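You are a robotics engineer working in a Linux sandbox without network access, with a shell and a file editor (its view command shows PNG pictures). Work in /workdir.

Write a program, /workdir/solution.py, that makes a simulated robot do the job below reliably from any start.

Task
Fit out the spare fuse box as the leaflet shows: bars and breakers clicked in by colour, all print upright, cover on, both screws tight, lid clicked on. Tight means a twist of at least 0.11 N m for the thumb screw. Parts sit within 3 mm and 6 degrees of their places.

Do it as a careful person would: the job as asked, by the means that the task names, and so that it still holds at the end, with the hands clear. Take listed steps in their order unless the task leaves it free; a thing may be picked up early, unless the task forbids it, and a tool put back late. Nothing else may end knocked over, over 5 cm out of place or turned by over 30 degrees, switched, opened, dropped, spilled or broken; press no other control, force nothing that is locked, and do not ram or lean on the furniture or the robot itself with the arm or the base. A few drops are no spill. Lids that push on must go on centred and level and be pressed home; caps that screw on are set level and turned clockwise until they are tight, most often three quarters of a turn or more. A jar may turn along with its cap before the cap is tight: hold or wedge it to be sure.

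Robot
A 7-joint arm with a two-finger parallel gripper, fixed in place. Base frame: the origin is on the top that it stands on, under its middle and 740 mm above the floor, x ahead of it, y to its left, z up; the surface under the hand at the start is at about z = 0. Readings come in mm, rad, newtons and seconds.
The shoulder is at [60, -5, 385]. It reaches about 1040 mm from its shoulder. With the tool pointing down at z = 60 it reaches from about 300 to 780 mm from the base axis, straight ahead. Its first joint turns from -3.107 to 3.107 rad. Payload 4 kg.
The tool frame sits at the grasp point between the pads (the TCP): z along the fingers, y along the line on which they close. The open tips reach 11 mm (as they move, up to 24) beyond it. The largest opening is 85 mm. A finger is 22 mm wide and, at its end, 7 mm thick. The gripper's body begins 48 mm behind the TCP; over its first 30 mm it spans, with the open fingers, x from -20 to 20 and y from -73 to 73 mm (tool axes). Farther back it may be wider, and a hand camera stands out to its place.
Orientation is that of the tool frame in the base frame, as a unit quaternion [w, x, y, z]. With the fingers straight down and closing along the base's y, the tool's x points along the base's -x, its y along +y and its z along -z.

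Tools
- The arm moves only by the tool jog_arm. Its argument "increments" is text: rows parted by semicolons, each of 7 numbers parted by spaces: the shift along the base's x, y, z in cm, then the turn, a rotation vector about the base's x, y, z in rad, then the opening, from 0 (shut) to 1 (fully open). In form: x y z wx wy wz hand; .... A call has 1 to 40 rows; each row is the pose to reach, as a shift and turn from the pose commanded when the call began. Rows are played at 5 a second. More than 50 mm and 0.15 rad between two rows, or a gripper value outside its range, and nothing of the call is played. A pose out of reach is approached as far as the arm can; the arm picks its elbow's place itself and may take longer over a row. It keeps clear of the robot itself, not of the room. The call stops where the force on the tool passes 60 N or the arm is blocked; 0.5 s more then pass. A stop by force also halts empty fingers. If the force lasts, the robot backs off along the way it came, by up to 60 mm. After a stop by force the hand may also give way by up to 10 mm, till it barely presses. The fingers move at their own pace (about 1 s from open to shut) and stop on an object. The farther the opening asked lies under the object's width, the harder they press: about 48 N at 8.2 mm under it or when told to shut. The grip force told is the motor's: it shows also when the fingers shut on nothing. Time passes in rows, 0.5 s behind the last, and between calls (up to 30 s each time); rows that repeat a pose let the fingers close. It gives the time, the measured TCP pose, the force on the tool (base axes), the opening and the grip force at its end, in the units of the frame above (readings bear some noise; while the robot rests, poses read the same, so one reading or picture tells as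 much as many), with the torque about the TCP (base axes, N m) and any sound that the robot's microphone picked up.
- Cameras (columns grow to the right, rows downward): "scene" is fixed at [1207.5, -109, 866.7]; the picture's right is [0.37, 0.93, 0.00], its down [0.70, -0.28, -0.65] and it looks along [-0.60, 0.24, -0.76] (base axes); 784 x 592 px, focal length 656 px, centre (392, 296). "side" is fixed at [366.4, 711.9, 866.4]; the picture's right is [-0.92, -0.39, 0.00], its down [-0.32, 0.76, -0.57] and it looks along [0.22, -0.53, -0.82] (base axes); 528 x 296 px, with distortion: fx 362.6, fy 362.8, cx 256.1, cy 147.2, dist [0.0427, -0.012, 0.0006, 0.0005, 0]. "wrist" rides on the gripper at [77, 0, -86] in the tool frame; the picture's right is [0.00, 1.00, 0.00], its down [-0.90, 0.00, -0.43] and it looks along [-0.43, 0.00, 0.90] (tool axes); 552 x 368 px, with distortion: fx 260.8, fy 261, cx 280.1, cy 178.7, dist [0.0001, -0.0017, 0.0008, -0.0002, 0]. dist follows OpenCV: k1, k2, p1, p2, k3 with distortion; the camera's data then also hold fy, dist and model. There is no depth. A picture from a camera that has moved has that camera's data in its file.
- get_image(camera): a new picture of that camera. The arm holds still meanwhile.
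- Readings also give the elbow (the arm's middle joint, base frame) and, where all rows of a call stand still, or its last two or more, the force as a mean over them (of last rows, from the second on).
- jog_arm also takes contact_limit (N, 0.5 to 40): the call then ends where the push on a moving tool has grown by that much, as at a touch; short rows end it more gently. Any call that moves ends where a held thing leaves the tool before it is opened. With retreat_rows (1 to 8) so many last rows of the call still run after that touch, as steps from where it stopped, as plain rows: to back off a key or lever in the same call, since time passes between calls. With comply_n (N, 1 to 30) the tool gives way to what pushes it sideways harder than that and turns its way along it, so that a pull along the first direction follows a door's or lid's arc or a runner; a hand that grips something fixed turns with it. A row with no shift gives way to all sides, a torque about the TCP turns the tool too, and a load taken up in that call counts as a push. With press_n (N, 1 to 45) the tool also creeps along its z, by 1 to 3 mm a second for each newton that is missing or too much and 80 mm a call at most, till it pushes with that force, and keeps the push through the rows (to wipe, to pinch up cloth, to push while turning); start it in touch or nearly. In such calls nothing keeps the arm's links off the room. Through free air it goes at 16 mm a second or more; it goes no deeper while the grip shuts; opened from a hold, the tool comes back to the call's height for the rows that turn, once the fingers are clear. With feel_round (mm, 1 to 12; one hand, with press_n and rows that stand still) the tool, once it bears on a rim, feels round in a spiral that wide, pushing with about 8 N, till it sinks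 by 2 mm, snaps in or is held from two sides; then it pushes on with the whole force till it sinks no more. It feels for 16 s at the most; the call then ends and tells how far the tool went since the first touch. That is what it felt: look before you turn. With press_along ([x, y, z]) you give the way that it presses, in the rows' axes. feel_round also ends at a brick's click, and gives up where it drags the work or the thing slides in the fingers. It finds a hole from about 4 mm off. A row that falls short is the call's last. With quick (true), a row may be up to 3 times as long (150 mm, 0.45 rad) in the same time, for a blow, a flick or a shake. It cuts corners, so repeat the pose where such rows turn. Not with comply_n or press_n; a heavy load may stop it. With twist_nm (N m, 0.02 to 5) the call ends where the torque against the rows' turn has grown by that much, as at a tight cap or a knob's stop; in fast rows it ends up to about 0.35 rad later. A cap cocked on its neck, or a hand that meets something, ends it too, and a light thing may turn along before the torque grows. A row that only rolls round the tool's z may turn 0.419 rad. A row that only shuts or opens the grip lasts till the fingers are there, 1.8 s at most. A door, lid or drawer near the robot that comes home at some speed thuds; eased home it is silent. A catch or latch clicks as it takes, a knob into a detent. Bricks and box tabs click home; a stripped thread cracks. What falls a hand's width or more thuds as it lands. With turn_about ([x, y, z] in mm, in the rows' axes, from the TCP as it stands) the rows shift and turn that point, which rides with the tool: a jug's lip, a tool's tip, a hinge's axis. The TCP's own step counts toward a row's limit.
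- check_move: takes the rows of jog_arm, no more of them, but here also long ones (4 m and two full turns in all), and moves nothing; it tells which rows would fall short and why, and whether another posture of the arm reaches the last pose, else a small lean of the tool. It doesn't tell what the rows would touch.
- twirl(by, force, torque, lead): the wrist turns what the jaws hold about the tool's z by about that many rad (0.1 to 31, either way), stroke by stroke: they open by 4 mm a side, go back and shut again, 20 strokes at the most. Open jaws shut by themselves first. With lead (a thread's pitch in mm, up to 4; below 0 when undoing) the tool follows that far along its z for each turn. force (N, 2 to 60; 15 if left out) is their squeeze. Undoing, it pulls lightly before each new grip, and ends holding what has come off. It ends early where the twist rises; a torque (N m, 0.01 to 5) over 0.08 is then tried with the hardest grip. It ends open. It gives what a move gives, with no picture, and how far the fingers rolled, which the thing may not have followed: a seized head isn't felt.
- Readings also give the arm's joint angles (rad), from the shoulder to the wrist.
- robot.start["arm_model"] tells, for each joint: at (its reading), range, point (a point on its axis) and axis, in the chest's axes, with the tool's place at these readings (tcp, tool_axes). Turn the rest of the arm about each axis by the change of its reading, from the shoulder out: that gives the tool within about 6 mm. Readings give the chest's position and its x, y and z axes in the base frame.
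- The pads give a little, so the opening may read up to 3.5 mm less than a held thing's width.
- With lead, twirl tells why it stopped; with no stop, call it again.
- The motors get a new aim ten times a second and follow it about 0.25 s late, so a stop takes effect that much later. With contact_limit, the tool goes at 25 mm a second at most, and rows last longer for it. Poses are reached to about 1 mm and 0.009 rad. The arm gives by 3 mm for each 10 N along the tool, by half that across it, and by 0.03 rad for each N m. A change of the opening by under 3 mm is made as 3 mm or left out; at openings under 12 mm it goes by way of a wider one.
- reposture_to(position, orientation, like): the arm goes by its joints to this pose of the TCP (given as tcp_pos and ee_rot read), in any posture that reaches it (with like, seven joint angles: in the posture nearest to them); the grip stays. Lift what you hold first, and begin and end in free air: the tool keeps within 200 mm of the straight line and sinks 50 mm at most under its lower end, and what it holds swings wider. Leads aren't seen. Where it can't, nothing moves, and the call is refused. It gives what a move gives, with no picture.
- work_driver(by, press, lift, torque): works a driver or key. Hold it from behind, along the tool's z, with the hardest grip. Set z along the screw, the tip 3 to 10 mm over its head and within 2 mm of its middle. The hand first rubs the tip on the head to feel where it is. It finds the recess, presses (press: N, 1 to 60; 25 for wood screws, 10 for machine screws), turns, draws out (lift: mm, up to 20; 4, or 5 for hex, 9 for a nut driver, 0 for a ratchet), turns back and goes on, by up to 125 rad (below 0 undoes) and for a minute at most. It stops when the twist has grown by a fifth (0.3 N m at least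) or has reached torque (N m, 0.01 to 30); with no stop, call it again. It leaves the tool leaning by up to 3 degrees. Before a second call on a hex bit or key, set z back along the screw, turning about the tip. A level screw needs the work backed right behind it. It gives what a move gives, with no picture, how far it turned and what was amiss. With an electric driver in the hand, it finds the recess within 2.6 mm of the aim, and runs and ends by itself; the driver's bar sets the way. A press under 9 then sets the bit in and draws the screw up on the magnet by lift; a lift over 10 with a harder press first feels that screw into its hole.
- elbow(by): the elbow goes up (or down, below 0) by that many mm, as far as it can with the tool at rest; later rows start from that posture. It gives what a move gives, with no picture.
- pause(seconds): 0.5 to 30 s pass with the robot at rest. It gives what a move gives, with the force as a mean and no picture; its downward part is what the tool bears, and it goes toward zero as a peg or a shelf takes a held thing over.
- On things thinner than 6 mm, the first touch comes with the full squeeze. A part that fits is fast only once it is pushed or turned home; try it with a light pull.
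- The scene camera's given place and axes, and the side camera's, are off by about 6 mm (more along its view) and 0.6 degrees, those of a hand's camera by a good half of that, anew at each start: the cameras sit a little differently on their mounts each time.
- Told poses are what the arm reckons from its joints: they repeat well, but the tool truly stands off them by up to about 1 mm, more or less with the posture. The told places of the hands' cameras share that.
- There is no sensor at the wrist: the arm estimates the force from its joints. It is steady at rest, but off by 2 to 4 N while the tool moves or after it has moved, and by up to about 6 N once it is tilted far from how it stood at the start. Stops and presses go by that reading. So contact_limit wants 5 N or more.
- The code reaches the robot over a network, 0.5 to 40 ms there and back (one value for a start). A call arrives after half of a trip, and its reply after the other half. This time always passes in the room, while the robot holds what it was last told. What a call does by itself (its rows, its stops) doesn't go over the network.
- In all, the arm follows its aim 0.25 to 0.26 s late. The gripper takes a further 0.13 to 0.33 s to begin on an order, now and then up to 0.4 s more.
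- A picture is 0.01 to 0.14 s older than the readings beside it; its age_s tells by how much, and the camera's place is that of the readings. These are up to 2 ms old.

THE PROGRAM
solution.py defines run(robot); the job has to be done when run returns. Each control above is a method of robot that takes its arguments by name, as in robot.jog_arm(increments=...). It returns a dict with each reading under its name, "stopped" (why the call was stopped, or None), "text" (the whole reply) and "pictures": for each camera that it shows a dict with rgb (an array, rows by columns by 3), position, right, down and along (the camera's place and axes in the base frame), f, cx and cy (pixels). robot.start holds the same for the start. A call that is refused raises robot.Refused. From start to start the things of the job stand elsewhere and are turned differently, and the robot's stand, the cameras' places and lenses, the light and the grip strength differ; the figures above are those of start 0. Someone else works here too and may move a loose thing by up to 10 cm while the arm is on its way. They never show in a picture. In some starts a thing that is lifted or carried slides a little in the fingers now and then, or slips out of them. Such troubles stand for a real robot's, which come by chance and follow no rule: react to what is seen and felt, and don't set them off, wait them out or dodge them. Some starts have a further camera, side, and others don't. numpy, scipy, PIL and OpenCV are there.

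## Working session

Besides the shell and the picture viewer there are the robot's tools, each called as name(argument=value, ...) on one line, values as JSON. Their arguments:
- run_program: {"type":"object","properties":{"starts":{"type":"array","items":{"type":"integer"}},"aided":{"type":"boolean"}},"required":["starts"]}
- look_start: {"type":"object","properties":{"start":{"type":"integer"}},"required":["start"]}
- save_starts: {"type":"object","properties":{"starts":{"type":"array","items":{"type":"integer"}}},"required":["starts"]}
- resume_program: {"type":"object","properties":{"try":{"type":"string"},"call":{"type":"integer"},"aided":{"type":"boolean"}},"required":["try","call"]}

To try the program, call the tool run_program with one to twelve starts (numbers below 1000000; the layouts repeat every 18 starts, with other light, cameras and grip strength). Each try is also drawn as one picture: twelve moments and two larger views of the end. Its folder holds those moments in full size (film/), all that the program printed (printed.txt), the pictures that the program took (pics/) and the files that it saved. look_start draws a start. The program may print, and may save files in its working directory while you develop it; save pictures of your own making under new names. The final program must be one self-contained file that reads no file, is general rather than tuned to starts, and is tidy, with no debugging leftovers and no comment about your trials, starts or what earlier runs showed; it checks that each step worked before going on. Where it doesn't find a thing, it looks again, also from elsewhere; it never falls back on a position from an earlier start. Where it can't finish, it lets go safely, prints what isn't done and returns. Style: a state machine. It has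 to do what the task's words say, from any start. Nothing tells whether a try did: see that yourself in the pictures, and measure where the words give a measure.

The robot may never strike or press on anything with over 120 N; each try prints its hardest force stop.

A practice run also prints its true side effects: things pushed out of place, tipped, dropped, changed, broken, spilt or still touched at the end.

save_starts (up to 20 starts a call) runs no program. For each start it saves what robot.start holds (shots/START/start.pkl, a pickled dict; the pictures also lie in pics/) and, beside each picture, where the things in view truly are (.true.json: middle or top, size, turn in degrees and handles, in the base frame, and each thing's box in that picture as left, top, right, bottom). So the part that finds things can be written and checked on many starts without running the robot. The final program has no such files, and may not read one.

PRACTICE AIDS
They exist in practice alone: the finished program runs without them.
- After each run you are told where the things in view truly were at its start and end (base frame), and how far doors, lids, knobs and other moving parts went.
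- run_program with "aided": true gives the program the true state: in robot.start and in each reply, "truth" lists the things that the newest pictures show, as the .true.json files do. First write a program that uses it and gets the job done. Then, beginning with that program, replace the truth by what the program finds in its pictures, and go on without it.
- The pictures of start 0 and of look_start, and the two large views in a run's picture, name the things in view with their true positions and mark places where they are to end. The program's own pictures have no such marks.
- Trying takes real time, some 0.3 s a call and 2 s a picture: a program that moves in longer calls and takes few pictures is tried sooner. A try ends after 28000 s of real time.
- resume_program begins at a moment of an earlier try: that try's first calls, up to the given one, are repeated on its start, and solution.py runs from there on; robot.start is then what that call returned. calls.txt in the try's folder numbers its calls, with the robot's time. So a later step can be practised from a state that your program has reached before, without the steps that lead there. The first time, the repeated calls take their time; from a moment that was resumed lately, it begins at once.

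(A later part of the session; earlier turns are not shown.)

```bash
cd /workdir; cat src/40_hand.py src/50_arm.py src/60_bench.py
```

```text
# ----------------------------------------------------------------------------
# The hand's bulk, and clearances between sets of boxes
# ----------------------------------------------------------------------------

FULL_OPEN = 85.0
PAD_HALF = 11.0
PAD_LENGTH = 37.5
Boxes = namedtuple('Boxes', 'centre axes half')


def boxes_of(hulls, frame=np.eye(4)):
    hulls = np.asarray(hulls, float).reshape(-1, 2, 3)
    return Boxes(apply(frame, hulls.mean(1)), np.tile(frame[:3, :3], (len(hulls), 1, 1)),
                 np.abs(hulls[:, 1] - hulls[:, 0]) / 2)


def joined(sets):
    return Boxes(*(np.concatenate(field) for field in zip(*sets)))


def moved(boxes, frame):
    return Boxes(apply(frame, boxes.centre), frame[:3, :3] @ boxes.axes, boxes.half)


def clearance(boxes, frames, obstacles, limit=30.0):
    """For each pose of a set of boxes, the least gap to the obstacles (below 0: overlap), up to a limit."""
    frames = np.asarray(frames).reshape(-1, 4, 4)
    result = np.full(len(frames), limit)
    size = np.linalg.norm(boxes.half, axis=1)
    for first in range(0, len(frames), 200):
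        rot, pos = frames[first:first + 200, :3, :3], frames[first:first + 200, :3, 3]
        centre = (rot @ boxes.centre.T).transpose(0, 2, 1) + pos[:, None]
        offset = ((centre.reshape(-1, 3) @ obstacles.axes.transpose(1, 0, 2).reshape(3, -1)).reshape(*centre.shape[:2], -1, 3)
                  - np.einsum('ki,kij->kj', obstacles.centre, obstacles.axes))
        rough = (np.maximum(np.abs(offset) - obstacles.half, 0) ** 2).sum(-1)
        n, i, k = np.nonzero(rough < ((size + limit) ** 2)[:, None])
        t, a, b = offset[n, i, k], obstacles.half[k], boxes.half[i]
        mix = obstacles.axes[k].transpose(0, 2, 1) @ rot[n] @ boxes.axes[i]
        wide = np.abs(mix)
        apart = np.maximum((np.abs(t) - a - (wide * b[:, None]).sum(2)).max(1),
                           (np.abs((mix * t[..., None]).sum(1)) - b - (wide * a[..., None]).sum(1)).max(1))
        close = apart < limit
        n, t, a, b, mix, wide, apart = (v[close] for v in (n, t, a, b, mix, wide, apart))
        for p, q in itertools.product(range(3), repeat=2):
            length = np.sqrt(np.maximum(1 - mix[:, p, q] ** 2, 0))
            between = (np.abs(t[:, p - 1] * mix[:, p - 2, q] - t[:, p - 2] * mix[:, p - 1, q])
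                       - a[:, p - 2] * wide[:, p - 1, q] - a[:, p - 1] * wide[:, p - 2, q]
                       - b[:, q - 2] * wide[:, p, q - 1] - b[:, q - 1] * wide[:, p, q - 2])
            apart = np.where(length > 0.05, np.maximum(apart, between / np.maximum(length, 0.05)), apart)
        np.minimum.at(result, first + n, apart)
    return result


def tip_reach(opening):
    """How far the fingertips reach beyond the TCP; they swing forward as they close."""
    return np.sqrt(57.5 ** 2 - (opening / 2 - 5.7) ** 2) - 33.3


def pad_boxes(opening):
    tip = tip_reach(opening)
    return boxes_of([[(-PAD_HALF, s * opening / 2, tip - PAD_LENGTH), (PAD_HALF, s * (opening / 2 + 7.5), tip)]
                     for s in (-1, 1)])


def link_boxes(opening):
    """The linkage between the palm and the pads."""
    tip, side = tip_reach(opening), opening / 2
    inner, outer = np.array([side + 7.5, tip - 44.5]), np.array([side + 25.5, tip - 51.0])
    crank = np.array([30.6, -83.5])
    distance = np.linalg.norm(outer - crank)
    angle = (np.arctan2(*(outer - crank)[::-1])
             - np.arccos((distance ** 2 + 31.7 ** 2 - 47.6 ** 2) / (2 * distance * 31.7)))
    knuckle = crank + 31.7 * np.array([np.cos(angle), np.sin(angle)])
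    links = [((13.2, -77.5), inner, 19.5, 6.0), (outer, (side + 7.5, tip - 35.0), 13.5, 6.0),
             (knuckle, outer, 13.5, 6.5), (crank, knuckle, 13.5, 8.0),
             ((side + 11.0, tip - 38.0), (side + 6.0, tip - 13.0), 10.0, 4.0)]
    sets = []
    for s, (a, b, half_width, half_depth) in itertools.product((-1, 1), links):
        a, b = np.array([0, s * a[0], a[1]]), np.array([0, s * b[0], b[1]])
        way = unit(b - a)
        sets.append(Boxes([(a + b) / 2], [np.array([X, np.cross(way, X), way]).T],
                          [[half_width, half_depth, np.linalg.norm(b - a) / 2 + 0.7 * half_depth]]))
    return joined(sets)


PALM = boxes_of([[(-22, -40, -90), (22, 40, -63)]])
BODY = boxes_of([[(-32, -38, -110), (32, 38, -82)],
                 [(-46, -34, -330), (46, 34, -105)], [(-34, -46, -330), (34, 46, -105)],
                 [(62, -14, -116), (100, 14, -80)],
                 [(30, -47, -150), (82, 47, -112)],
                 [(-58, -17, -135), (-40, 17, -90)]])
SIGHT = boxes_of([[(-3, -12, -120), (3, 12, -18)]], shift(z=10) @ turn(Y, -39 * DEG))       # from the camera to the pads
FOREARM = boxes_of([[(-42, -42, -330), (42, 42, 35)]])      # about the wrist, with z away from the elbow


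def body_boxes(opening):
    """All of the hand but its pads."""
    return joined([link_boxes(opening), PALM, BODY])


@lru_cache(maxsize=None)
def hand_boxes(opening):
    return joined([pad_boxes(opening), body_boxes(opening)])


def corners_of(boxes):
    return boxes.centre[:, None] + (grid([-1, 1], [-1, 1], [-1, 1]) * boxes.half[:, None]) @ boxes.axes.transpose(0, 2, 1)


def silhouette(view, solids, margin):
    """1 at the pixels that convex solids, given by their corners, cover or come near."""
    covered = np.zeros(view.clear.shape, np.uint8)
    for pixels in view.project(solids):
        cv2.fillConvexPoly(covered, cv2.convexHull(np.round(pixels).astype(np.int32)), 1)
    return cv2.dilate(covered, np.ones((2 * margin + 1,) * 2, np.uint8))


def mask_hand(view, tool, opening, held=None):
    """Marks the pixels of a wrist view that the hand covers. held: the corners of a thing between the pads."""
    fingers = silhouette(view, apply(tool, corners_of(joined([pad_boxes(opening), link_boxes(opening)]))), 2)
    if held is not None:
        between = np.clip(held, [-80, -opening / 2, -40], [60, opening / 2, 100])
        fingers *= 1 - silhouette(view, apply(tool, between[None]), 5)
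    view.clear *= (1 - fingers) * (1 - silhouette(view, apply(tool, corners_of(PALM)), 2))


# ----------------------------------------------------------------------------
# The arm
# ----------------------------------------------------------------------------

DOWN = np.diag([-1.0, 1.0, -1.0])


def tool_rotation(heading, lean=0.0):
    """Fingers down, the camera looking towards heading; a lean swings the fingertips that way."""
    return rotation(Z * heading) @ rotation(-Y * lean) @ DOWN


class Kinematics:
    def __init__(self, start):
        model, chest = start['arm_model'], np.array(start['chest position'])
        self.at, self.limits = np.array(model['at']), np.array(model['range'])
        self.points, self.axes = np.array(model['point']) + chest, unit(np.array(model['axis']))
        self.tool = pose(np.array(model['tool_axes']).T, np.array(model['tcp']) + chest)
        _, points, _ = self.forward(np.zeros(7))
        self.shoulder = np.r_[points[0, :2], points[1, 2]]
        self.upper, self.lower = points[3, 2] - points[1, 2], points[5, 2] - points[3, 2]
        self.hand = np.dot(self.tool[:3, 3] - self.points[5], self.tool[:3, 2])

    def forward(self, joints):
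        """The tool's pose, and a point on each joint's axis with that axis."""
        rot, pos, points, axes = np.eye(3), np.zeros(3), [], []
        for point, axis, angle in zip(self.points, self.axes, joints - self.at):
            points.append(rot @ point + pos)
            axes.append(rot @ axis)
            rot = rot @ rotation(axis * angle)
            pos = points[-1] - rot @ point
        return pose(rot, pos) @ self.tool, np.array(points), np.array(axes)

    def postures(self, frames):
        """Rough joint angles with the elbow straight up, and how far each pose is within reach (mm)."""
        frames = np.asarray(frames).reshape(-1, 4, 4)
        way = frames[:, :3, 2]
        wrist = frames[:, :3, 3] - self.hand * way - self.shoulder
        distance = np.linalg.norm(wrist, axis=1)
        azimuth = np.arctan2(wrist[:, 1], wrist[:, 0])
        bend = np.arccos(np.clip((distance ** 2 - self.upper ** 2 - self.lower ** 2) / (2 * self.upper * self.lower), -1, 1))
        pitch = np.arccos(wrist[:, 2] / distance) - np.arctan2(self.lower * np.sin(bend), self.upper + self.lower * np.cos(bend))
        forearm = Rotation.from_euler('ZY', np.c_[azimuth, pitch + bend]).as_matrix()
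        local = forearm.transpose(0, 2, 1) @ frames[:, :3, :3]
        joints = np.c_[azimuth, pitch, 0 * pitch, bend, -np.arctan2(local[:, 1, 2], local[:, 0, 2]),
                       np.arccos(np.clip(local[:, 2, 2], -1, 1)), np.arctan2(local[:, 2, 1], local[:, 2, 0])]
        return joints, self.upper + self.lower - distance

    def forearms(self, frames):
        """The forearm's pose for each of the tool's, with the elbow straight up."""
        joints = self.postures(frames)[0]
        rot = Rotation.from_euler('ZY', np.c_[joints[:, 0], joints[:, 1] + joints[:, 3]]).as_matrix()
        return poses(rot, frames[:, :3, 3] - self.hand * frames[:, :3, 2])

    def ease(self, frames):
        """Above 0 where the arm takes a pose without straining a joint; 1 for a comfortable one."""
        joints, spare = self.postures(frames)
        radius = self.upper * np.sin(joints[:, 1]) + self.lower * np.sin(joints[:, 1] + joints[:, 3])
        return np.min([(spare - 4) / 40, (radius - 210) / 120, (2.48 - joints[:, 3]) / 0.3,
                       (2.4 - np.abs(joints[:, 4])) / 0.7, (1.98 - joints[:, 5]) / 0.2, (joints[:, 5] - 0.15) / 0.3,
                       (2.8 - np.abs(joints[:, 6])) / 0.5, np.ones(len(joints))], 0)

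    def hub(self, frame, point):
        """A roomy pose high up towards a point, in which the last joint stands as it does for a given pose."""
        roll = np.clip(self.postures(frame)[0][0, 6], -2.3, 2.3)
        return self.forward(np.array([np.arctan2(point[1], point[0]), 0.45, 0, 1.25, 0, np.pi - 1.7, roll]))[0]

    def follow(self, joints, frames):
        """The joint angles at each pose, by the least motion from one to the next."""
        postures = []
        for target in frames:
            for _ in range(3):
                tool, points, axes = self.forward(joints)
                error = np.r_[(target[:3, 3] - tool[:3, 3]) / 300, rotation_vector(target[:3, :3] @ tool[:3, :3].T)]
                jacobian = np.r_[np.cross(axes, tool[:3, 3] - points).T / 300, axes.T]
                joints = joints + jacobian.T @ np.linalg.solve(jacobian @ jacobian.T + 1e-3 * np.eye(6), error)
            postures.append(joints)
        return np.array(postures)

    def strain(self, joints, frames, obstacles):
        """How near its limits a path leads the arm, and how twisted it leaves it; infinite if it can't follow."""
        postures = self.follow(joints, frames)
        tools, points, _ = map(np.array, zip(*map(self.forward, postures)))
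        forearms = [pose(swing(Z, wrist - elbow), wrist) for elbow, wrist in points[:, [3, 5]]]
        spare = np.minimum(postures - self.limits[:, 0], self.limits[:, 1] - postures).min()
        if spare < 0.04 or np.abs(tools - frames).max() > 3 or clearance(FOREARM, forearms, obstacles).min() < 12:
            return np.inf
        return max(0, 1 - spare / 0.2) + max(0, abs(postures[-1, 2]) - 0.4) + max(0, abs(postures[-1, 4]) - 1.8)

    def sweep(self, joints, start, end):
        """The poses on the way from start to end when all joints turn evenly."""
        last = self.follow(self.postures(end)[0][0], [end])[0]
        stops = [self.forward(joints + share * (last - joints))[0] for share in span(0, 1, 0.11 / (np.abs(last - joints).sum() / 1.3 + 0.11))[1:-1]]
        return [frame for a, b in zip([start] + stops, stops + [end]) for frame in line(a, b)]


def refined(frames):
    """A path with poses put in between, for checking clearances."""
    return frames[:1] + [frame for a, b in zip(frames, frames[1:]) for frame in line(a, b, 16, 0.07)]


def line(start, end, step=45.0, angle_step=0.13, extra_roll=0.0):
    """Poses after start up to end: the tool's z swings the short way while it rolls about that z."""
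    tilt = rotation_vector(swing(start[:3, 2], end[:3, 2]))
    roll = yaw_of((rotation(tilt) @ start[:3, :3]).T @ end[:3, :3]) + extra_roll
    count = max(1, int(np.ceil(max(gap(start, end)[0] / step, np.hypot(np.linalg.norm(tilt), roll) / angle_step))))
    return [pose(rotation(tilt * t) @ start[:3, :3] @ rotation(Z * roll * t), start[:3, 3] + t * (end[:3, 3] - start[:3, 3]))
            for t in np.arange(1, count + 1) / count]


class Arm:
    """Sends poses as rows and keeps the newest readings."""

    def __init__(self, robot):
        self.robot = robot
        self.reading = robot.start
        self.kinematics = Kinematics(robot.start)
        self.asked = min(FULL_OPEN, robot.start['gripper_width'])
        self.clicked = False

    @property
    def tool(self):
        w, x, y, z = self.reading['ee_rot']
        return pose(Rotation.from_quat([x, y, z, w]).as_matrix(), self.reading['tcp_pos'])

    @property
    def joints(self):
        return np.array(self.reading['joint angles'])

    @property
    def opening(self):
        return min(FULL_OPEN, self.reading['gripper_width'])

    @property
    def force(self):
        return np.array(self.reading.get('mean force', self.reading['force']))

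    def holds(self, width):
        return self.asked < width and -4.5 < self.opening - width < 2.5

    def call(self, name, **arguments):
        self.reading = getattr(self.robot, name)(**arguments)
        self.clicked |= any(line.startswith('heard') and ('snap' in line or 'click' in line) for line in self.reading['text'].splitlines())
        return self.reading

    def rows(self, frames, start):
        values = [np.r_[(frame[:3, 3] - start[:3, 3]) / 10, rotation_vector(frame[:3, :3] @ start[:3, :3].T),
                        np.clip(self.asked / FULL_OPEN, 0, 1)] for frame in frames]
        return '; '.join(' '.join(f'{v:.4f}' for v in row) for row in values)

    def play(self, frames, **options):
        """Runs through poses in as few calls as may be. False if a call was stopped."""
        frames, start = list(frames), self.tool
        while frames:
            count = 1
            while count < min(40, len(frames)) and gap(start, frames[count])[1] < 2.9:
                count += 1
            if self.call('jog_arm', increments=self.rows(frames[:count], start), **options)['stopped']:
                return False
            start, frames = frames[count - 1], frames[count:]
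            if frames and (gap(start, self.tool)[0] > 10 or gap(start, self.tool)[1] > 0.1):
                return False
        return True

    def move(self, target, step=45.0, rest=1, **options):
        return self.play(line(self.tool, target, step) + [target] * rest, **options)

    def nudge(self, offset):
        """Shifts the commanded pose, from which the tool stands off while it bears on something."""
        return self.move(shift(*offset) @ self.tool, 8, rest=2)

    def set_fingers(self, opening):
        self.asked = opening
        self.play([self.tool])

    def lift_elbow(self):
        """Takes back the sag that the elbow gathers over many moves."""
        kinematics = self.kinematics
        top = kinematics.shoulder[2] + kinematics.upper * np.cos(kinematics.postures(self.tool)[0][0, 1])
        if top - self.reading['elbow'][2] > 15:
            self.call('elbow', by=float(top - self.reading['elbow'][2]))

    def repose(self, target):
        """Goes to a pose in free air by the joints, into the posture with the elbow up."""
        x, y, z, w = Rotation.from_matrix(target[:3, :3]).as_quat()
        self.call('reposture_to', position=target[:3, 3].tolist(), orientation=[w, x, y, z],
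                  like=self.kinematics.postures(target)[0][0].tolist())


# ----------------------------------------------------------------------------
# What stands on the bench
# ----------------------------------------------------------------------------

COLOUR_NAMES = {GREEN: 'green', RED: 'red', BLUE: 'blue', YELLOW: 'yellow', PURPLE: 'purple'}
TABLE_SLAB = [(-1500, -1500, -200), (1500, 1500, 0)]
ROBOT_STAND = [[(-200, -110, 0), (120, 260, 115)], [(0, -65, 0), (120, 55, 480)], [(-100, 120, 0), (0, 220, 1000)]]
SCREW_RISE = 4.3        # how far a screw's head stands off the cover before it is turned
GROUND_GIVE = 1.0       # the fingers may come this much nearer to table and board than to anything else


class Thing:
    """pose: where it is, or None while that isn't known.

    place: its pose in the box when it is fitted.
    approach: offsets from that place at which it halts on its way in.
    proud: how far above its place it may come to bear, if it is rightly set.
    """

    def __init__(self, name, kind, place=np.eye(4), approach=(), proud=3.8):
        self.name, self.kind, self.shape = name, kind, kind.shape
        self.place, self.approach, self.proud = place, approach, proud
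        self.pose = None
        self.fitted = False
        self.setbacks = 0

    @property
    def middle(self):
        return apply(self.pose, self.shape.middle)


class Bench:
    def __init__(self):
        self.board = None
        self.leaflet = None
        self.box = Thing('fuse box', BOX)
        self.box.fitted = True
        self.holder = Thing('screw holder', HOLDER)
        self.bars = [Thing(COLOUR_NAMES[colour] + ' bar', BARS[colour], shift(x, 55, 21), [(0, 0, 45), (0, 0, 14)])
                     for colour, x in ((BLUE, -40), (GREEN, 40))]
        beside = [(2.5, 0, 80), (2.5, 0, 24)]
        self.modules = [Thing('main switch', MAIN, shift(-45, 0, 8.5), beside)]
        self.modules += [Thing(COLOUR_NAMES[colour] + ' breaker', BREAKERS[colour], shift(18 * k - 18, 0, 8.5), beside)
                         for k, colour in enumerate(STRIP)]
        self.cover = Thing('cover', COVER, shift(0, 0, 22), [(0, -110, 85), (0, 0, 72), (0, 0, 28)], 2.0)
        self.screws = [Thing(side + ' screw', SCREW, shift(x, 0, 48 + SCREW_RISE), [(0, 0, 40), (0, 0, 16)], 3.5)
                       for side, x in (('left', -105), ('right', 105))]
        self.lid = Thing('lid', LID, shift(0, 0, 68.5), [(0, 0, 45), (0, 0, 20)])
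        # The leaflet's steps; within one, the order is free.
        self.steps = [self.bars, *([module] for module in self.modules), [self.cover], self.screws, [self.lid]]
        self.parts = sum(self.steps, [])
        self.things = [self.box, self.holder] + self.parts

    @property
    def anchor(self):
        """The thing by which the box's pose is seen."""
        return self.cover if self.cover.fitted else self.box

    def put(self, thing, frame):
        """Notes where a thing is; the box and its fitted parts go together."""
        thing.pose = frame
        if thing.fitted:
            box = frame @ inverse(thing.place)
            box = shift(*box[:2, 3], BOARD.bounds[1, 2]) @ turn(Z, yaw_of(box))
            for other in self.things:
                if other.fitted:
                    other.pose = box @ other.place

    def over(self, goal, offset):
        """A pose shifted in the box's axes."""
        return shift(*self.box.pose[:3, :3] @ offset) @ goal

    def others(self, *without):
        """Shape and pose of all that is known, but for some things."""
        fixed = [(BOARD, self.board), (LEAFLET, self.leaflet)]
        loose = [(thing.shape, thing.pose) for thing in self.things if thing not in without]
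        return [(shape, frame) for shape, frame in fixed + loose if frame is not None]

    def obstacles(self, *without):
        sunk = shift(z=-GROUND_GIVE)
        sets = [boxes_of(TABLE_SLAB, sunk), boxes_of(ROBOT_STAND)]
        for shape, frame in self.others(*without):
            if shape is LEAFLET:
                sets.append(boxes_of([(-214, -4, -150), (214, 304, 6)], frame))
            else:
                sets.append(boxes_of(shape.hulls, sunk @ frame if shape is BOARD else frame))
        return joined(sets)

    def places(self, around=None, reach=0):
        """Points on a fine grid: over the board and the table beside it, or about a point."""
        if around is None:
            points = apply(self.board, grid(span(-530, 530, 4), span(-240, 320, 4), [0]))[:, :2]
        else:
            offsets = grid(*[span(-reach, reach, 4)] * 2)
            points = around[:2] + offsets[np.linalg.norm(offsets, axis=1) <= reach]
        return points[(points[:, 0] > 170) | (np.abs(points[:, 1]) > 310)]      # not on the robot's stand
```

```bash
cd /workdir; cat src/65_plan.py src/70_eye.py
```

```text
# ----------------------------------------------------------------------------
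# Planning grips, regrasps, viewpoints and routes
# ----------------------------------------------------------------------------

LEAST_GAP = 1.8
MOST_LEAN = 62 * DEG
STANDOFF = 90.0
# One row per grip: the tool's pose in the thing, the width held, a merit, and a number shared by like grips.
Grips = namedtuple('Grips', 'tool width merit group')
# A grip, where the thing is to go with it, and whether that is its place.
Plan = namedtuple('Plan', 'tool width goal final')


def only(grips, which):
    return Grips(*(field[which] for field in grips))


def opening_for(width):
    return min(FULL_OPEN, width + 10)


@lru_cache(maxsize=None)
def grips_of(kind):
    """All the ways in which the pads can take a thing without the hand meeting it elsewhere."""
    rows = []
    for rank, (axis, (low, high), first, second) in enumerate(kind.faces):
        across, one, two = np.roll(np.eye(3), -axis, 0)
        face = grid([(low + high) / 2], spread(*first, 1), spread(*second, 1)) @ [across, one, two]
        width = float(high - low)
        whole = min(np.ptp(first), 20) * min(np.ptp(second), 20)
        tools, merits, groups = [], [], []
        for group, (tilt, side) in enumerate(grid(np.arange(0, 360, 7.5) * DEG, [-1, 1])):
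            way = np.cos(tilt) * one + np.sin(tilt) * two
            rot = np.array([np.cross(side * across, way), side * across, way]).T
            aside, _, deep = ((face - face.mean(0)) @ rot).T
            wide = max(np.ptp(first), np.ptp(second)) > 45
            if wide:
                offsets = grid(np.arange(-60, 61, 6.0), np.arange(-60, 61, 3.0))
            else:
                offsets = grid([-9, -6, -4, -2, -1, 0, 1, 2, 4, 6, 9], deep.max() + np.arange(-14.5, 7, 1.0))
            touch = (np.abs(aside - offsets[:, :1]) < PAD_HALF) & (np.abs(deep - offsets[:, 1:] + 12) < 12)
            share = touch.sum(1) / whole
            off_middle = np.linalg.norm(touch @ (face - face.mean(0)), axis=1) / (touch.sum(1) + 1)
            merit = np.sqrt(share) - 0.005 * off_middle - (0 if wide else 0.01) * np.abs(offsets[:, 0]) - 0.15 * (rank > 0)
            keep = share > 0.2
            tools.append(poses(rot, face.mean(0) + (offsets[keep] - [0, tip_reach(width)]) @ rot.T[::2]))
            merits.append(merit[keep])
            groups.append(np.full(keep.sum(), 100 * rank + group))
        tools, merits, groups = map(np.concatenate, (tools, merits, groups))
        keep = clearance(hand_boxes(width + 2), tools, boxes_of(kind.shape.hulls), 2.0) > 0.8
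        rows.append((tools[keep], np.full(keep.sum(), width), merits[keep], groups[keep]))
    return Grips(*map(np.concatenate, zip(*rows)))


@lru_cache(maxsize=None)
def clears(kind, rest):
    """Which of the grips keep the hand above the level top on which the thing is set down."""
    grips = grips_of(kind)
    tools = shift(z=SCREW_RISE * (kind is SCREW and rest == 0)) @ kind.rests[rest] @ grips.tool
    result = tools[:, 2, 2] < -np.cos(MOST_LEAN)
    for width in np.unique(grips.width):
        which = np.flatnonzero(result & (grips.width == width))
        corners = corners_of(hand_boxes(width)).reshape(-1, 3)
        result[which] = (tools[which, 2, :3] @ corners.T + tools[which, 2, 3:]).min(1) > LEAST_GAP - GROUND_GIVE / 2
    return result


@lru_cache(maxsize=None)
def ladder(kind):
    """The rests from which a thing can be stood up, the nearest first, each with the grips that lead on from it."""
    rungs, reached = {}, clears(kind, 0)
    for _ in range(2):
        for rest in range(1, len(kind.rests)):
            if rest not in rungs and (clears(kind, rest) & reached).any():
                rungs[rest] = only(grips_of(kind), clears(kind, rest) & reached)
        reached = np.any([reached] + [clears(kind, rest) for rest in rungs], 0)
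    return rungs


def way_out(tools):
    """The direction in which the open hand leaves a grip: between straight back and straight up."""
    across = tools[..., :3, 1]
    return unit(unit(Z - across * across[..., 2:]) - tools[..., :3, 2])


def backed(tools, distance):
    return poses(tools[..., :3, :3], tools[..., :3, 3] + distance * way_out(tools))


def centred(held, grip):
    """The pose in the tool that a thing takes as the pads, at about the planned grip, shut on it."""
    middle, across = apply(held, grip[:3, 3]), held[:3, :3] @ grip[:3, 1]
    return nudged(held, np.r_[-middle[1] * Y, rotation_vector(swing(across, Y))], middle)


def raised(frame, height):
    return shift(z=max(0, height - frame[2, 3])) @ frame


def best_of_groups(grips, count):
    order = np.lexsort((-grips.merit, grips.group))
    rank = np.arange(len(order)) - np.searchsorted(grips.group[order], grips.group[order])
    return only(grips, order[rank < count])


def best_few(grips, count):
    grips = best_of_groups(grips, 1)
    return only(grips, np.argsort(-grips.merit)[:count])


class Planner:
    def __init__(self, bench, kinematics):
        self.bench, self.kinematics = bench, kinematics

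    def merits(self, tools, widths, obstacles):
        """How well the hand can come to grips at these poses and leave them; minus infinity where it can't."""
        ease, down = np.zeros(len(tools)), tools[:, 2, 2] < -np.cos(MOST_LEAN)
        if down.any():
            ease[down] = np.minimum(*(self.kinematics.ease(backed(tools[down], distance)) for distance in (0, STANDOFF)))
        room = np.where(ease > 0, 6.0, -1)
        if (ease > 0).any():
            room[ease > 0] = clearance(FOREARM, self.kinematics.forearms(tools[ease > 0]), obstacles, 36.0) - 30
        for width in np.unique(widths):
            opening = opening_for(width)
            for gape, distance in ((width, 0), (opening, 0), (opening, 12), (opening, 30), (opening, 55), (opening, STANDOFF)):
                left = np.flatnonzero((widths == width) & (room > LEAST_GAP))
                room[left] = np.minimum(room[left], clearance(hand_boxes(gape), backed(tools[left], distance), obstacles, 6.0))
        lean = np.arccos(np.clip(-tools[:, 2, 2], -1, 1))
        merits = np.where(room > LEAST_GAP, 0.3 * np.sqrt(np.abs(room) / 6) + 0.3 * ease - 0.25 * lean ** 2, -np.inf)
        merits[room > LEAST_GAP] -= 0.3 * (clearance(SIGHT, tools[room > LEAST_GAP], obstacles, 1.0) < 0)
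        return merits

    def table(self, thing, grips, frames):
        """The merit of the hand's pose for each pose of the thing and each grip."""
        tools = (np.reshape(frames, (-1, 1, 4, 4)) @ grips.tool).reshape(-1, 4, 4)
        merits = self.merits(tools, np.tile(grips.width, len(frames)), self.bench.obstacles(thing))
        return merits.reshape(len(frames), len(grips.width))

    def usable(self, thing, grips, frames):
        """Those of the grips that work in one of these poses of the thing, with that merit added."""
        merits = self.table(thing, grips, frames).max(0)
        return only(grips._replace(merit=grips.merit + merits), np.isfinite(merits))

    def pair(self, thing, grips, goals, bonus, final):
        """The best plan that puts the thing with one of the grips at one of the goals, or None."""
        merits = self.table(thing, grips, goals) + grips.merit + np.reshape(bonus, (-1, 1))
        if not np.isfinite(merits).any():
            return None
        whim = 0.03 * min(thing.setbacks, 5)      # so that what went wrong isn't tried in just the same way
        merits += whim * (RANDOM.normal(size=grips.group.max() + 1)[grips.group] + RANDOM.normal(size=(len(goals), 1)))
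        goal, grip = np.unravel_index(merits.argmax(), merits.shape)
        return Plan(grips.tool[grip], grips.width[grip], goals[goal], final)

    def spots(self, thing, rest, *grip_sets):
        """Poses in which the thing can be set down on the board, in reach with a grip of each set, and a bonus for each."""
        bench = self.bench
        lying = shift(*-apply(thing.kind.rests[rest], thing.shape.middle)[:2], 10) @ thing.kind.rests[rest]
        x, y, yaw = grid(span(-400, 400, 25), span(-125, 125, 25), np.arange(0, 360, 22.5) * DEG).T
        goals = poses(rotations(np.outer(yaw, Z)), np.c_[x, y, 0 * x]) @ lying
        inside = (BOARD.bounds[1, :2] - np.abs(goals[:, :2, :3] @ thing.shape.corners.T + goals[:, :2, 3:]).max(2)).min(1)
        goals = bench.board @ goals
        loose = joined([boxes_of(shape.hulls, frame) for shape, frame in bench.others(thing) if shape is not BOARD])
        room = clearance(boxes_of(thing.shape.bounds), goals, loose, 45.0)
        bonus = (0.3 * room / 45 + 0.2 * np.minimum(inside, 45) / 45
                 - np.abs(np.linalg.norm(goals[:, :2, 3], axis=1) - 550) / 1500
                 - np.linalg.norm(goals[:, :2, 3] - thing.middle[:2], axis=1) / 3000)
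        ease = np.min([self.kinematics.ease(goals[:, None] @ best_few(grips, 8).tool).reshape(len(goals), -1).max(1)
                       for grips in grip_sets], 0)
        usable = np.flatnonzero((inside > 4) & (room > 8) & (ease > 0))
        chosen = usable[distinct(thing.shape, goals[usable], (bonus + 0.3 * ease)[usable], 400, 12)]
        return goals[chosen], bonus[chosen]

    def set_down(self, thing, rest, onward):
        """A plan that sets the thing down in one of its rests, where one of the onward grips can take it."""
        grips = self.usable(thing, only(grips_of(thing.kind), clears(thing.kind, rest)), [thing.pose])
        if not len(grips.merit) or not len(onward.merit):
            return None
        onward = best_few(onward, 12)
        goals, bonus = self.spots(thing, rest, grips, onward)
        if not len(goals):
            return None
        bonus = bonus + (self.table(thing, onward, goals) + onward.merit).max(1)
        best = np.argsort(-bonus)[:max(1, min(120, np.isfinite(bonus).sum()))]
        return self.pair(thing, best_few(grips, 24), goals[best], bonus[best], False)

    def lay_aside(self, thing, tool, width):
        """A plan that sets a held thing down with the grip that the hand has on it, or None."""
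        thing.pose = thing.kind.canonical(thing.pose, -tool[:3, 2])
        grip = Grips((inverse(thing.pose) @ tool)[None], np.array([width]), np.zeros(1), np.zeros(1, int))
        for lift, rest in itertools.product((0, 4, 10, 18), range(thing.kind is SCREW, len(thing.kind.rests))):
            goals, bonus = self.spots(thing, rest, grip)
            plan = self.pair(thing, grip, shift(z=lift) @ goals, bonus, False) if len(goals) else None
            if plan:
                return plan
        return None

    def plan(self, thing):
        """The next move of a thing: to its place, else to stand upright, else to lie where it can be stood up."""
        kind, grips = thing.kind, grips_of(thing.kind)
        goals = self.bench.box.pose @ thing.place @ kind.spins
        central = np.abs(grips.tool[:, 0, 3]) < (np.inf if kind.knob is None else 15)
        final = only(grips, (grips.tool[:, 2, 2] < 1e-6 - np.cos(kind.slant)) & (grips.group < 100) & central)
        final = only(final, np.isfinite(self.table(thing, final, goals[::1 if kind.turns else 3]).max(0)))
        thing.pose = kind.canonical(thing.pose, Z)
        if kind is SCREW and abs(thing.pose[2, 2]) > 0.9:
            thing.pose = self.easiest_spin(thing, grips)
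        plan = self.pair(thing, best_of_groups(self.usable(thing, final, [thing.pose]), 40 if kind.turns else 6), goals, 0, True)
        if kind is not SCREW:
            plan = plan or self.set_down(thing, 0, final)
        for rest, onward in ladder(kind).items():
            plan = plan or self.set_down(thing, rest, onward)
        return plan

    def easiest_spin(self, thing, grips):
        """The pose of a round thing that stands, so turned about its axis that its grips are best had."""
        frames, grips = thing.pose @ thing.kind.spins[:12], best_of_groups(grips, 4)
        return frames[(self.table(thing, grips, frames) + grips.merit).max(1).argmax()]

    def viewpoint(self, point, distance, tool, camera, load, obstacles, unlike=()):
        """A pose near the tool's that has a point in clear view, from another side than some eyes; or None."""
        heading, lean = grid(np.arange(0, 360, 15) * DEG, np.array([-25, -12, 0, 15, 30, 45]) * DEG).T
        rot = np.array([tool_rotation(*angles) for angles in zip(heading, lean)])
        eyes = point - distance * rot @ unit(camera[:3, 2] - 0.08 * camera[:3, 1])
        tools = poses(rot, eyes - rot @ camera[:3, 3])
        ease = self.kinematics.ease(tools)
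        cost = np.array([gap(tool, other)[1] for other in tools]) * 0.3 + 0.6 * np.abs(lean + 0.1) - ease
        for eye in unlike:
            cost += 3 * np.maximum(0.5 - np.arccos(np.clip(unit(eyes - point) @ unit(eye - point), -1, 1)), 0)
        usable = (ease > 0.1) & (clearance(load, tools, obstacles, 25.0) >= 25)
        usable &= clearance(FOREARM, self.kinematics.forearms(tools), obstacles, 35.0) >= 35
        others = [(shape, frame) for shape, frame in self.bench.others()
                  if np.linalg.norm(apply(frame, shape.middle) - point) > 20]
        for index in np.flatnonzero(usable):
            cost[index] += 2 * hidden(eyes[index], point[None] + 5 * Z, others)[0]
        return tools[np.where(usable, cost, np.inf).argmin()] if usable.any() else None

    def route(self, start, joints, target, load, obstacles, onward=()):
        """Poses that lead up, across and down to the target and let the arm go on from there; or None."""
        kinematics, best = self.kinematics, (np.inf, None)
        ways = [lambda a, b, roll=roll: line(a, b, extra_roll=roll) for roll in (0, 2 * np.pi, -2 * np.pi)]
        ways.insert(1, lambda a, b: kinematics.sweep(kinematics.follow(joints, line(start, a))[-1], a, b))
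        for way, lowest in itertools.product(ways, (20, 160)):
            for height in range(lowest if self.bench.leaflet is not None else 300, 420, 20):
                up, over = raised(start, height), raised(target, height)
                cruise = way(up, over)
                if clearance(load, refined([up] + cruise), obstacles, 16.0).min() >= 16:
                    break
            else:
                continue
            rise = line(start, up) + [up] if height > start[2, 3] else []
            descent = [over] + line(over, target) if height > target[2, 3] else []
            path = rise + cruise + descent
            strain = kinematics.strain(joints, path + list(onward), obstacles)
            if strain + 0.02 * len(path) < best[0]:
                best = (strain + 0.02 * len(path), path)
            if strain < 0.3:
                break
        return best[1]


# ----------------------------------------------------------------------------
# Keeping track of the things with the wrist camera
# ----------------------------------------------------------------------------

FOUND = 0.3         # the least score of a fit that is believed
CLEARLY = 0.42      # the same where nothing speaks for it
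IN_SIGHT = 0.2      # the same for a thing that is known to be there
IN_HAND = np.array([1, 0.15, 1, 0.15, 1, 0.15])


class Eye:
    def __init__(self, arm, bench):
        self.arm, self.bench = arm, bench
        self.gain, self.mount, self.calibrated = np.ones(3), np.eye(4), False
        self.told = inverse(arm.tool) @ View(arm.reading['pictures']['wrist'], self.gain).told

    @property
    def camera(self):
        """The camera's pose in the tool."""
        return self.told @ self.mount

    def picture(self, camera):
        return self.arm.robot.get_image(camera=camera)['pictures'][camera]

    def look(self, held=None):
        """A new view. held: the thing between the pads, if any."""
        view, tool = View(self.picture('wrist'), self.gain, self.mount), self.arm.tool
        mask_hand(view, tool, self.arm.opening, held and apply(inverse(tool) @ held.pose, held.shape.corners))
        return view

    def balance(self, views):
        """Sets the colours by the mat in these views, and returns them so corrected."""
        self.gain = colour_gain([view.picture for view in views])
        balanced = [View(view.picture, self.gain, self.mount) for view in views]
        for new, old in zip(balanced, views):
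            new.clear = old.clear
        return balanced

    def refit(self, thing, views, reach=4, frame=None):
        """The fit of a thing that rests near where it is thought to be: squarely on a face, unless it is seen to lean."""
        frame = thing.pose if frame is None else frame
        shape, others, reaches = thing.shape, self.bench.others(thing), (2 * reach, reach, 2, 2)
        square = frame if thing.fitted else settled(thing.kind, frame, others)
        square = rated_fit(shape, square, views, others, [6, 6, 0.4, 0.002, 0.002, 0.1], reaches)
        if thing.fitted:
            return square
        plumb = thing.kind is SCREW and frame[2, 2] > 0.9       # in a hole, at whatever depth
        frame, lean = (thing.kind.levelled(frame), 0.002) if plumb else (frame, 0.05)
        leaning = rated_fit(shape, frame, views, others, [6, 6, 1.0, lean, lean, 0.1], reaches)
        return leaning if leaning.score > square.score + 0.05 else square

    def track(self, thing, view, earlier=()):
        """Brings a thing's pose up to date from a new view. False if it has been moved or is gone."""
        shape, others = thing.shape, self.bench.others(thing)
        stayed = self.refit(thing, [view])
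        if stayed.count < 0.5 * Outline(shape, thing.pose, view, (), 1).worth.sum() or thing.fitted and stayed.count < 100:
            return True
        guesses = poses(np.eye(3), grid(*[span(-100, 100, 5)] * 2, [0])) @ thing.pose
        other = max(best_fits(shape, guesses, [view], others, LEVEL), key=lambda result: result.score)
        if stayed.score < FOUND or other.score > stayed.score + 0.1 and gap(other.pose, stayed.pose)[0] > 5:
            return False
        if earlier:
            jointly = self.refit(thing, [*earlier, view], 2)
            alone = rated_fit(shape, jointly.pose, [view], others, [0.3] * 3 + [0.002] * 3, (2,))
            stayed = jointly if alone.score > stayed.score - 0.12 else stayed
        self.bench.put(thing, stayed.pose)
        return True

    def find(self, thing, views, places, least=FOUND):
        """Searches the views for a thing. False if it doesn't show."""
        others = self.bench.others(thing)
        results = search(thing.kind, views, others, places)
        if thing.pose is not None:
            results.append(self.refit(thing, views))
        if thing.kind.tumbles:
            best = max(results, key=lambda result: result.score, default=None)
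            if best is not None and best.score > CLEARLY:
                places = self.bench.places(apply(best.pose, thing.shape.middle), 10 + thing.shape.radius)
            results += search(thing.kind, views, others, places, anyhow=True)
        best = max(results, key=lambda result: credit(thing.kind, result, others), default=None)
        if best is None or credit(thing.kind, best, others) < least:
            return False
        self.bench.put(thing, self.refit(thing, views, 2, best.pose).pose)
        return True

    def glance(self, views, part):
        """Looks anew for the other things that the views should show and don't. True if one has been moved."""
        bench, changed = self.bench, False
        for thing in bench.things:
            if thing is not part and thing.pose is not None and (thing is bench.anchor or not thing.fitted):
                stayed = rated_fit(thing.shape, thing.pose, views, bench.others(thing), [3, 3, 1, 0.01, 0.01, 0.03], (4, 2))
                if stayed.count > 40 and stayed.score < FOUND and self.find(thing, views, bench.places(thing.middle, 130), CLEARLY):
                    changed |= np.linalg.norm(thing.kind.misfit(thing.pose, stayed.pose)[0]) > 5
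        return changed

    def in_hand(self, thing, view):
        """The fit of a thing between the pads, and whether it has slid from where it was thought to be."""
        shape, others, across = thing.shape, self.bench.others(thing), self.arm.tool[:3, 1]
        aside = unit(np.cross(across, thing.middle - view.eye))
        axes = np.array([aside, across, np.cross(aside, across)]).T
        freedom = IN_HAND * [1, 1, 0.05 if thing.kind is SCREW else 1, 1, 1, 1]      # a screw hardly shows its distance
        stayed = rated_fit(shape, thing.pose, [view], others, [0.5] * 3 + [0.012] * 3, (3, 2), axes)
        frames, scores = climb(shape, np.tile(thing.pose, (10, 1, 1)), [view], freedom, (5, 5, 4, 3, 2, 1.5), axes)
        slides = [rated_fit(shape, frame, [view], others, freedom * [4, 4, 4, 0.1, 0.1, 0.1], (4, 2, 2), axes)
                  for frame in [thing.pose, *frames[np.argsort(-scores)[:3]]]]

        def belief(result):
            miss, angle = thing.kind.misfit(result.pose, thing.pose)
            return result.score - 0.01 * abs(miss @ axes[:, 2]) - 0.3 * angle
        slid = max(slides, key=belief)
        return (slid, True) if belief(slid) > stayed.score + 0.07 else (stayed, False)
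```

```bash
cd /workdir; sed -n 1,260p src/80_job.py
```

```text
# ----------------------------------------------------------------------------
# The job, as a state machine
# ----------------------------------------------------------------------------

TOUCH = 7.0             # N by which the force grows where a guarded move meets something
MOST_PUSH = 50.0        # N
SQUEEZE = 10.0          # mm under a thing's width that give the full grip
TWIST = 0.17            # N m, with a margin over what counts as tight
PITCH = 0.7
SCREW_TURN = SCREW_RISE / PITCH * 2 * np.pi
MOST_SETBACKS = 10      # for one part
MOST_PICKS = 60         # in all


class Trouble(Exception):
    """A step didn't work out. retry: the state to go on with, if the usual recovery isn't needed."""

    def __init__(self, reason, retry=None):
        super().__init__(reason)
        self.retry = retry


class Job:
    """Each state is a method that does one step, checks it and returns the next state."""

    def __init__(self, robot):
        self.arm, self.bench = Arm(robot), Bench()
        self.eye = Eye(self.arm, self.bench)
        self.planner = Planner(self.bench, self.arm.kinematics)
        self.part = self.bench.box      # the thing that is being worked on
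        self.views = []                 # those that have shown it where it now lies
        self.plan = None
        self.held = None                # its pose in the tool while it is in the hand
        self.gripped = None             # that pose as it was when the fingers shut, or after the last slide
        self.picks = 0
        self.turned = {screw.name: 0.0 for screw in self.bench.screws}
        self.tight = set()

    def run(self, state):
        while state is not None:
            try:
                state = state()
            except Exception as trouble:      # a refused call or anything unforeseen is a setback like any other
                state = self.after(trouble, state)

    def after(self, trouble, state):
        """The state that follows a setback."""
        print(f'{self.part.name}: {trouble}')
        self.part.setbacks += 1
        if state in (self.give_up, self.release):
            return self.release if state == self.give_up else self.report
        if self.part.setbacks > MOST_SETBACKS or self.picks > MOST_PICKS:
            return self.give_up
        if self.bench.leaflet is None:
            return self.find_board
        return getattr(trouble, 'retry', None) or self.recover

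    # Moves that the states share

    def load(self):
        """The bulk of the hand with what it holds."""
        sets = [hand_boxes(round(max(self.arm.opening, self.arm.asked)))]
        return joined(sets + ([] if self.held is None else [boxes_of(self.part.shape.hulls, self.held)]))

    def obstacles(self):
        return self.bench.obstacles(None if self.held is None else self.part)

    def carry(self):
        """Lets the held part follow the hand, if it is still in it."""
        if self.held is not None:
            self.part.pose = self.arm.tool @ self.held
            if not self.arm.holds(self.plan.width):
                raise Trouble('it has left the fingers')

    def route(self, target, onward=()):
        self.arm.lift_elbow()
        return self.planner.route(self.arm.tool, self.arm.joints, target, self.load(), self.obstacles(), onward)

    def follow(self, path):
        arrived = self.arm.play(path + path[-1:])
        self.carry()
        if not arrived or gap(self.arm.tool, path[-1])[0] > 8:
            raise Trouble('the arm was held up')

    def travel(self, target, onward=()):
        """Goes round all obstacles to a pose; if need be, by way of a new posture high over the board."""
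        arm = self.arm
        path = self.route(target, onward)
        if path is None:
            hub = arm.kinematics.hub(arm.tool, self.bench.board[:3, 3])
            self.follow(self.route(hub) or line(arm.tool, pose(arm.tool[:3, :3], hub[:3, 3])))
            arm.repose(arm.kinematics.hub(target, self.bench.board[:3, 3]))
            path = self.route(target, onward)
        if path is None:
            raise Trouble('no way leads there')
        self.follow(path)

    def step_to(self, target, step=15.0, **options):
        """A short straight move. False if it was stopped."""
        arrived = self.arm.move(target, step, **options)
        self.carry()
        return arrived

    def rise(self, height):
        self.arm.play([shift(z=min(way, height)) @ self.arm.tool for way in (3, 8, 16, 28, 45, 70, 100)] + [shift(z=height) @ self.arm.tool])
        self.carry()

    def back_off(self, distance):
        self.arm.play([backed(self.arm.tool, min(way, distance)) for way in (8, 20, 40, 65, STANDOFF, STANDOFF)])

    def let_go(self):
        """Opens the fingers and backs away."""
        self.arm.set_fingers(opening_for(self.plan.width))
        self.held = None
        self.back_off(STANDOFF)

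    def push(self):
        """Presses straight down, giving way to the sides, till something clicks; then takes the load off."""
        arm = self.arm
        arm.nudge((0, 0, 1))
        aim, zero, top = arm.tool[:3, 3], arm.force, arm.tool[2, 3]
        inward = -unit(aim * [1, 1, 0])
        while not arm.clicked and arm.force[2] - zero[2] < MOST_PUSH and arm.tool[2, 3] > top - 9:
            bearing = arm.force[2] - zero[2] > 3
            offset = 0.2 * (arm.force - zero) * [1, 1, 0] * bearing + 0.8 * inward * bearing - 3 * Z
            aim = aim + offset
            if not arm.nudge(offset):
                aim = arm.tool[:3, 3]
                break
        arm.nudge(arm.tool[:3, 3] - aim)
        self.carry()

    # Looks that the states share

    def look(self):
        return self.eye.look(None if self.held is None else self.part)

    def look_from(self, point, distance, heading, pitch):
        """Looks at a point along a heading, so far below the level."""
        camera = self.eye.camera
        rot = tool_rotation(heading, np.pi / 2 - pitch - angle_between(camera[:3, 2], Z))
        self.travel(pose(rot, point - rot @ (camera[:3, 3] + distance * camera[:3, 2])))
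        return self.look()

    def look_round(self, point, distance, count):
        """Views of a point from several sides."""
        views = []
        for _ in range(count):
            target = self.planner.viewpoint(point, distance, self.arm.tool, self.eye.camera, self.load(),
                                            self.obstacles(), [view.eye for view in views])
            if target is not None:
                self.travel(target)
                views.append(self.look())
        return views

    def look_for(self, thing):
        """Looks closely at where a thing is thought to be. False if it doesn't show near there."""
        self.views = self.look_round(thing.middle, 150 + 1.15 * thing.shape.radius, 3 if thing.kind is SCREW else 2)
        return self.eye.find(thing, self.views, self.bench.places(thing.middle, 130))

    def sweep(self):
        """Views from above that cover the board."""
        board = self.bench.board
        stops = [apply(board, (x, 20, 0)) for x in (270, 90, -90, -250)]
        if np.linalg.norm(stops[0] - self.arm.tool[:3, 3]) > np.linalg.norm(stops[-1] - self.arm.tool[:3, 3]):
            stops.reverse()
        return [self.look_from(stop, 370, yaw_of(board) + np.pi / 2, 88 * DEG) for stop in stops]

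    def scour(self, thing):
        """Looks for a missing thing from nearer by, all over the board and beside it."""
        stops = [(x, 150) for x in (400, 200, -300)] + [(x, -70) for x in (-380, -190, 0, 190, 380)]
        for x, y in stops:
            point = apply(self.bench.board, (x, y, 10))
            if self.eye.find(thing, self.look_round(point, 260, 2), self.bench.places(point, 220)):
                return True
        return False

    def look_at_held(self):
        """Takes a picture and finds how the part sits between the pads; None if it doesn't show there."""
        self.part.pose = self.arm.tool @ self.gripped
        view = self.look()
        result, slid = self.eye.in_hand(self.part, view)
        if result.score < IN_SIGHT:
            return None
        self.part.pose, self.held = result.pose, inverse(self.arm.tool) @ result.pose
        if slid:
            self.gripped = self.held
        return view

    def goal(self):
        """The part's pose in its place, turned as it is planned to arrive."""
        goals = self.bench.box.pose @ self.part.place @ self.part.kind.spins
        return min(goals, key=lambda goal: gap(goal, self.plan.goal)[1])

    def lined_up(self, offset, most_shift, most_angle):
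        """Whether the part is over its place, shifted by an offset, and turned as it should be."""
        miss, angle = self.part.kind.misfit(self.part.pose, self.bench.over(self.goal(), offset))
        return np.linalg.norm(miss[:2]) < most_shift and angle < most_angle

    def look_at_both(self):
        """Brings the poses of the held part and of the box up to date."""
        view = self.look_at_held()
        if view is None:
            raise Trouble('it does not show in the hand')
        if not self.eye.track(self.bench.anchor, view):
            raise Trouble('the box is not where it was', self.find_box)
        tool = self.goal() @ inverse(self.held)
        if clearance(hand_boxes(self.plan.width), tool, self.obstacles())[0] < -1:
            raise Trouble('it has slid too far in the fingers')

    # States: getting to know the bench

    def find_board(self):
        arm, bench = self.arm, self.bench
        self.follow(line(arm.tool, raised(arm.tool, 390)))
        for swing_by in (0.6, -1.2, 0.6):
            bench.board = find_board([self.eye.picture('scene')])
            if bench.board is not None:
                return self.find_leaflet
            self.follow(line(arm.tool, turn(Z, swing_by) @ arm.tool))
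        raise Trouble('its board does not show')

    def find_leaflet(self):
        """The leaflet stands tall beside the board; the arm keeps high till it knows where."""
        bench = self.bench
        heading = yaw_of(bench.board) + np.pi / 2
        self.arm.repose(pose(tool_rotation(heading), apply(bench.board, (0, -40, 390))))
        self.eye.balance([self.look()])
        views = []
        for x in (0, 120, -120):
            views.append(self.look_from(apply(bench.board, (x, 230, 140)), 330, heading, 40 * DEG))
            result = find_leaflet(views, bench.board)
            if result.score > IN_SIGHT:
                bench.leaflet = result.pose
                return self.survey
        raise Trouble('its leaflet does not show')

    def survey(self):
        bench, eye = self.bench, self.eye
        views = eye.balance(self.sweep())
        if not eye.find(bench.anchor, views, bench.places()) and not self.scour(bench.anchor):
            raise Trouble('the box does not show')
        if not eye.calibrated:
            heading, middle = yaw_of(bench.board) + np.pi / 2, apply(bench.box.pose, (0, 0, 10))
            views += [self.look_from(middle, 260, heading + side, pitch * DEG)
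                      for side, pitch in ((np.pi / 2, 65), (0, 70), (-np.pi / 2, 75))]
            eye.mount, bench.box.pose = calibrate(BOX.shape, bench.box.pose, views, eye.mount)
            bench.board = fit(BOARD, bench.board, views[:4], (), (20, 20, 0.01, 1e-4, 1e-4, 0.05), (16, 8, 4, 2)).pose
            eye.calibrated = True
        for thing in [bench.cover, *bench.modules[::-1], *bench.bars, bench.holder, *bench.screws, bench.lid]:
            if not thing.fitted:
                eye.find(thing, views, bench.places())
        return self.choose

    def choose(self):
        """Takes up the leaflet's next step."""
        for step in self.bench.steps:
            left = [part for part in step if not part.fitted]
```

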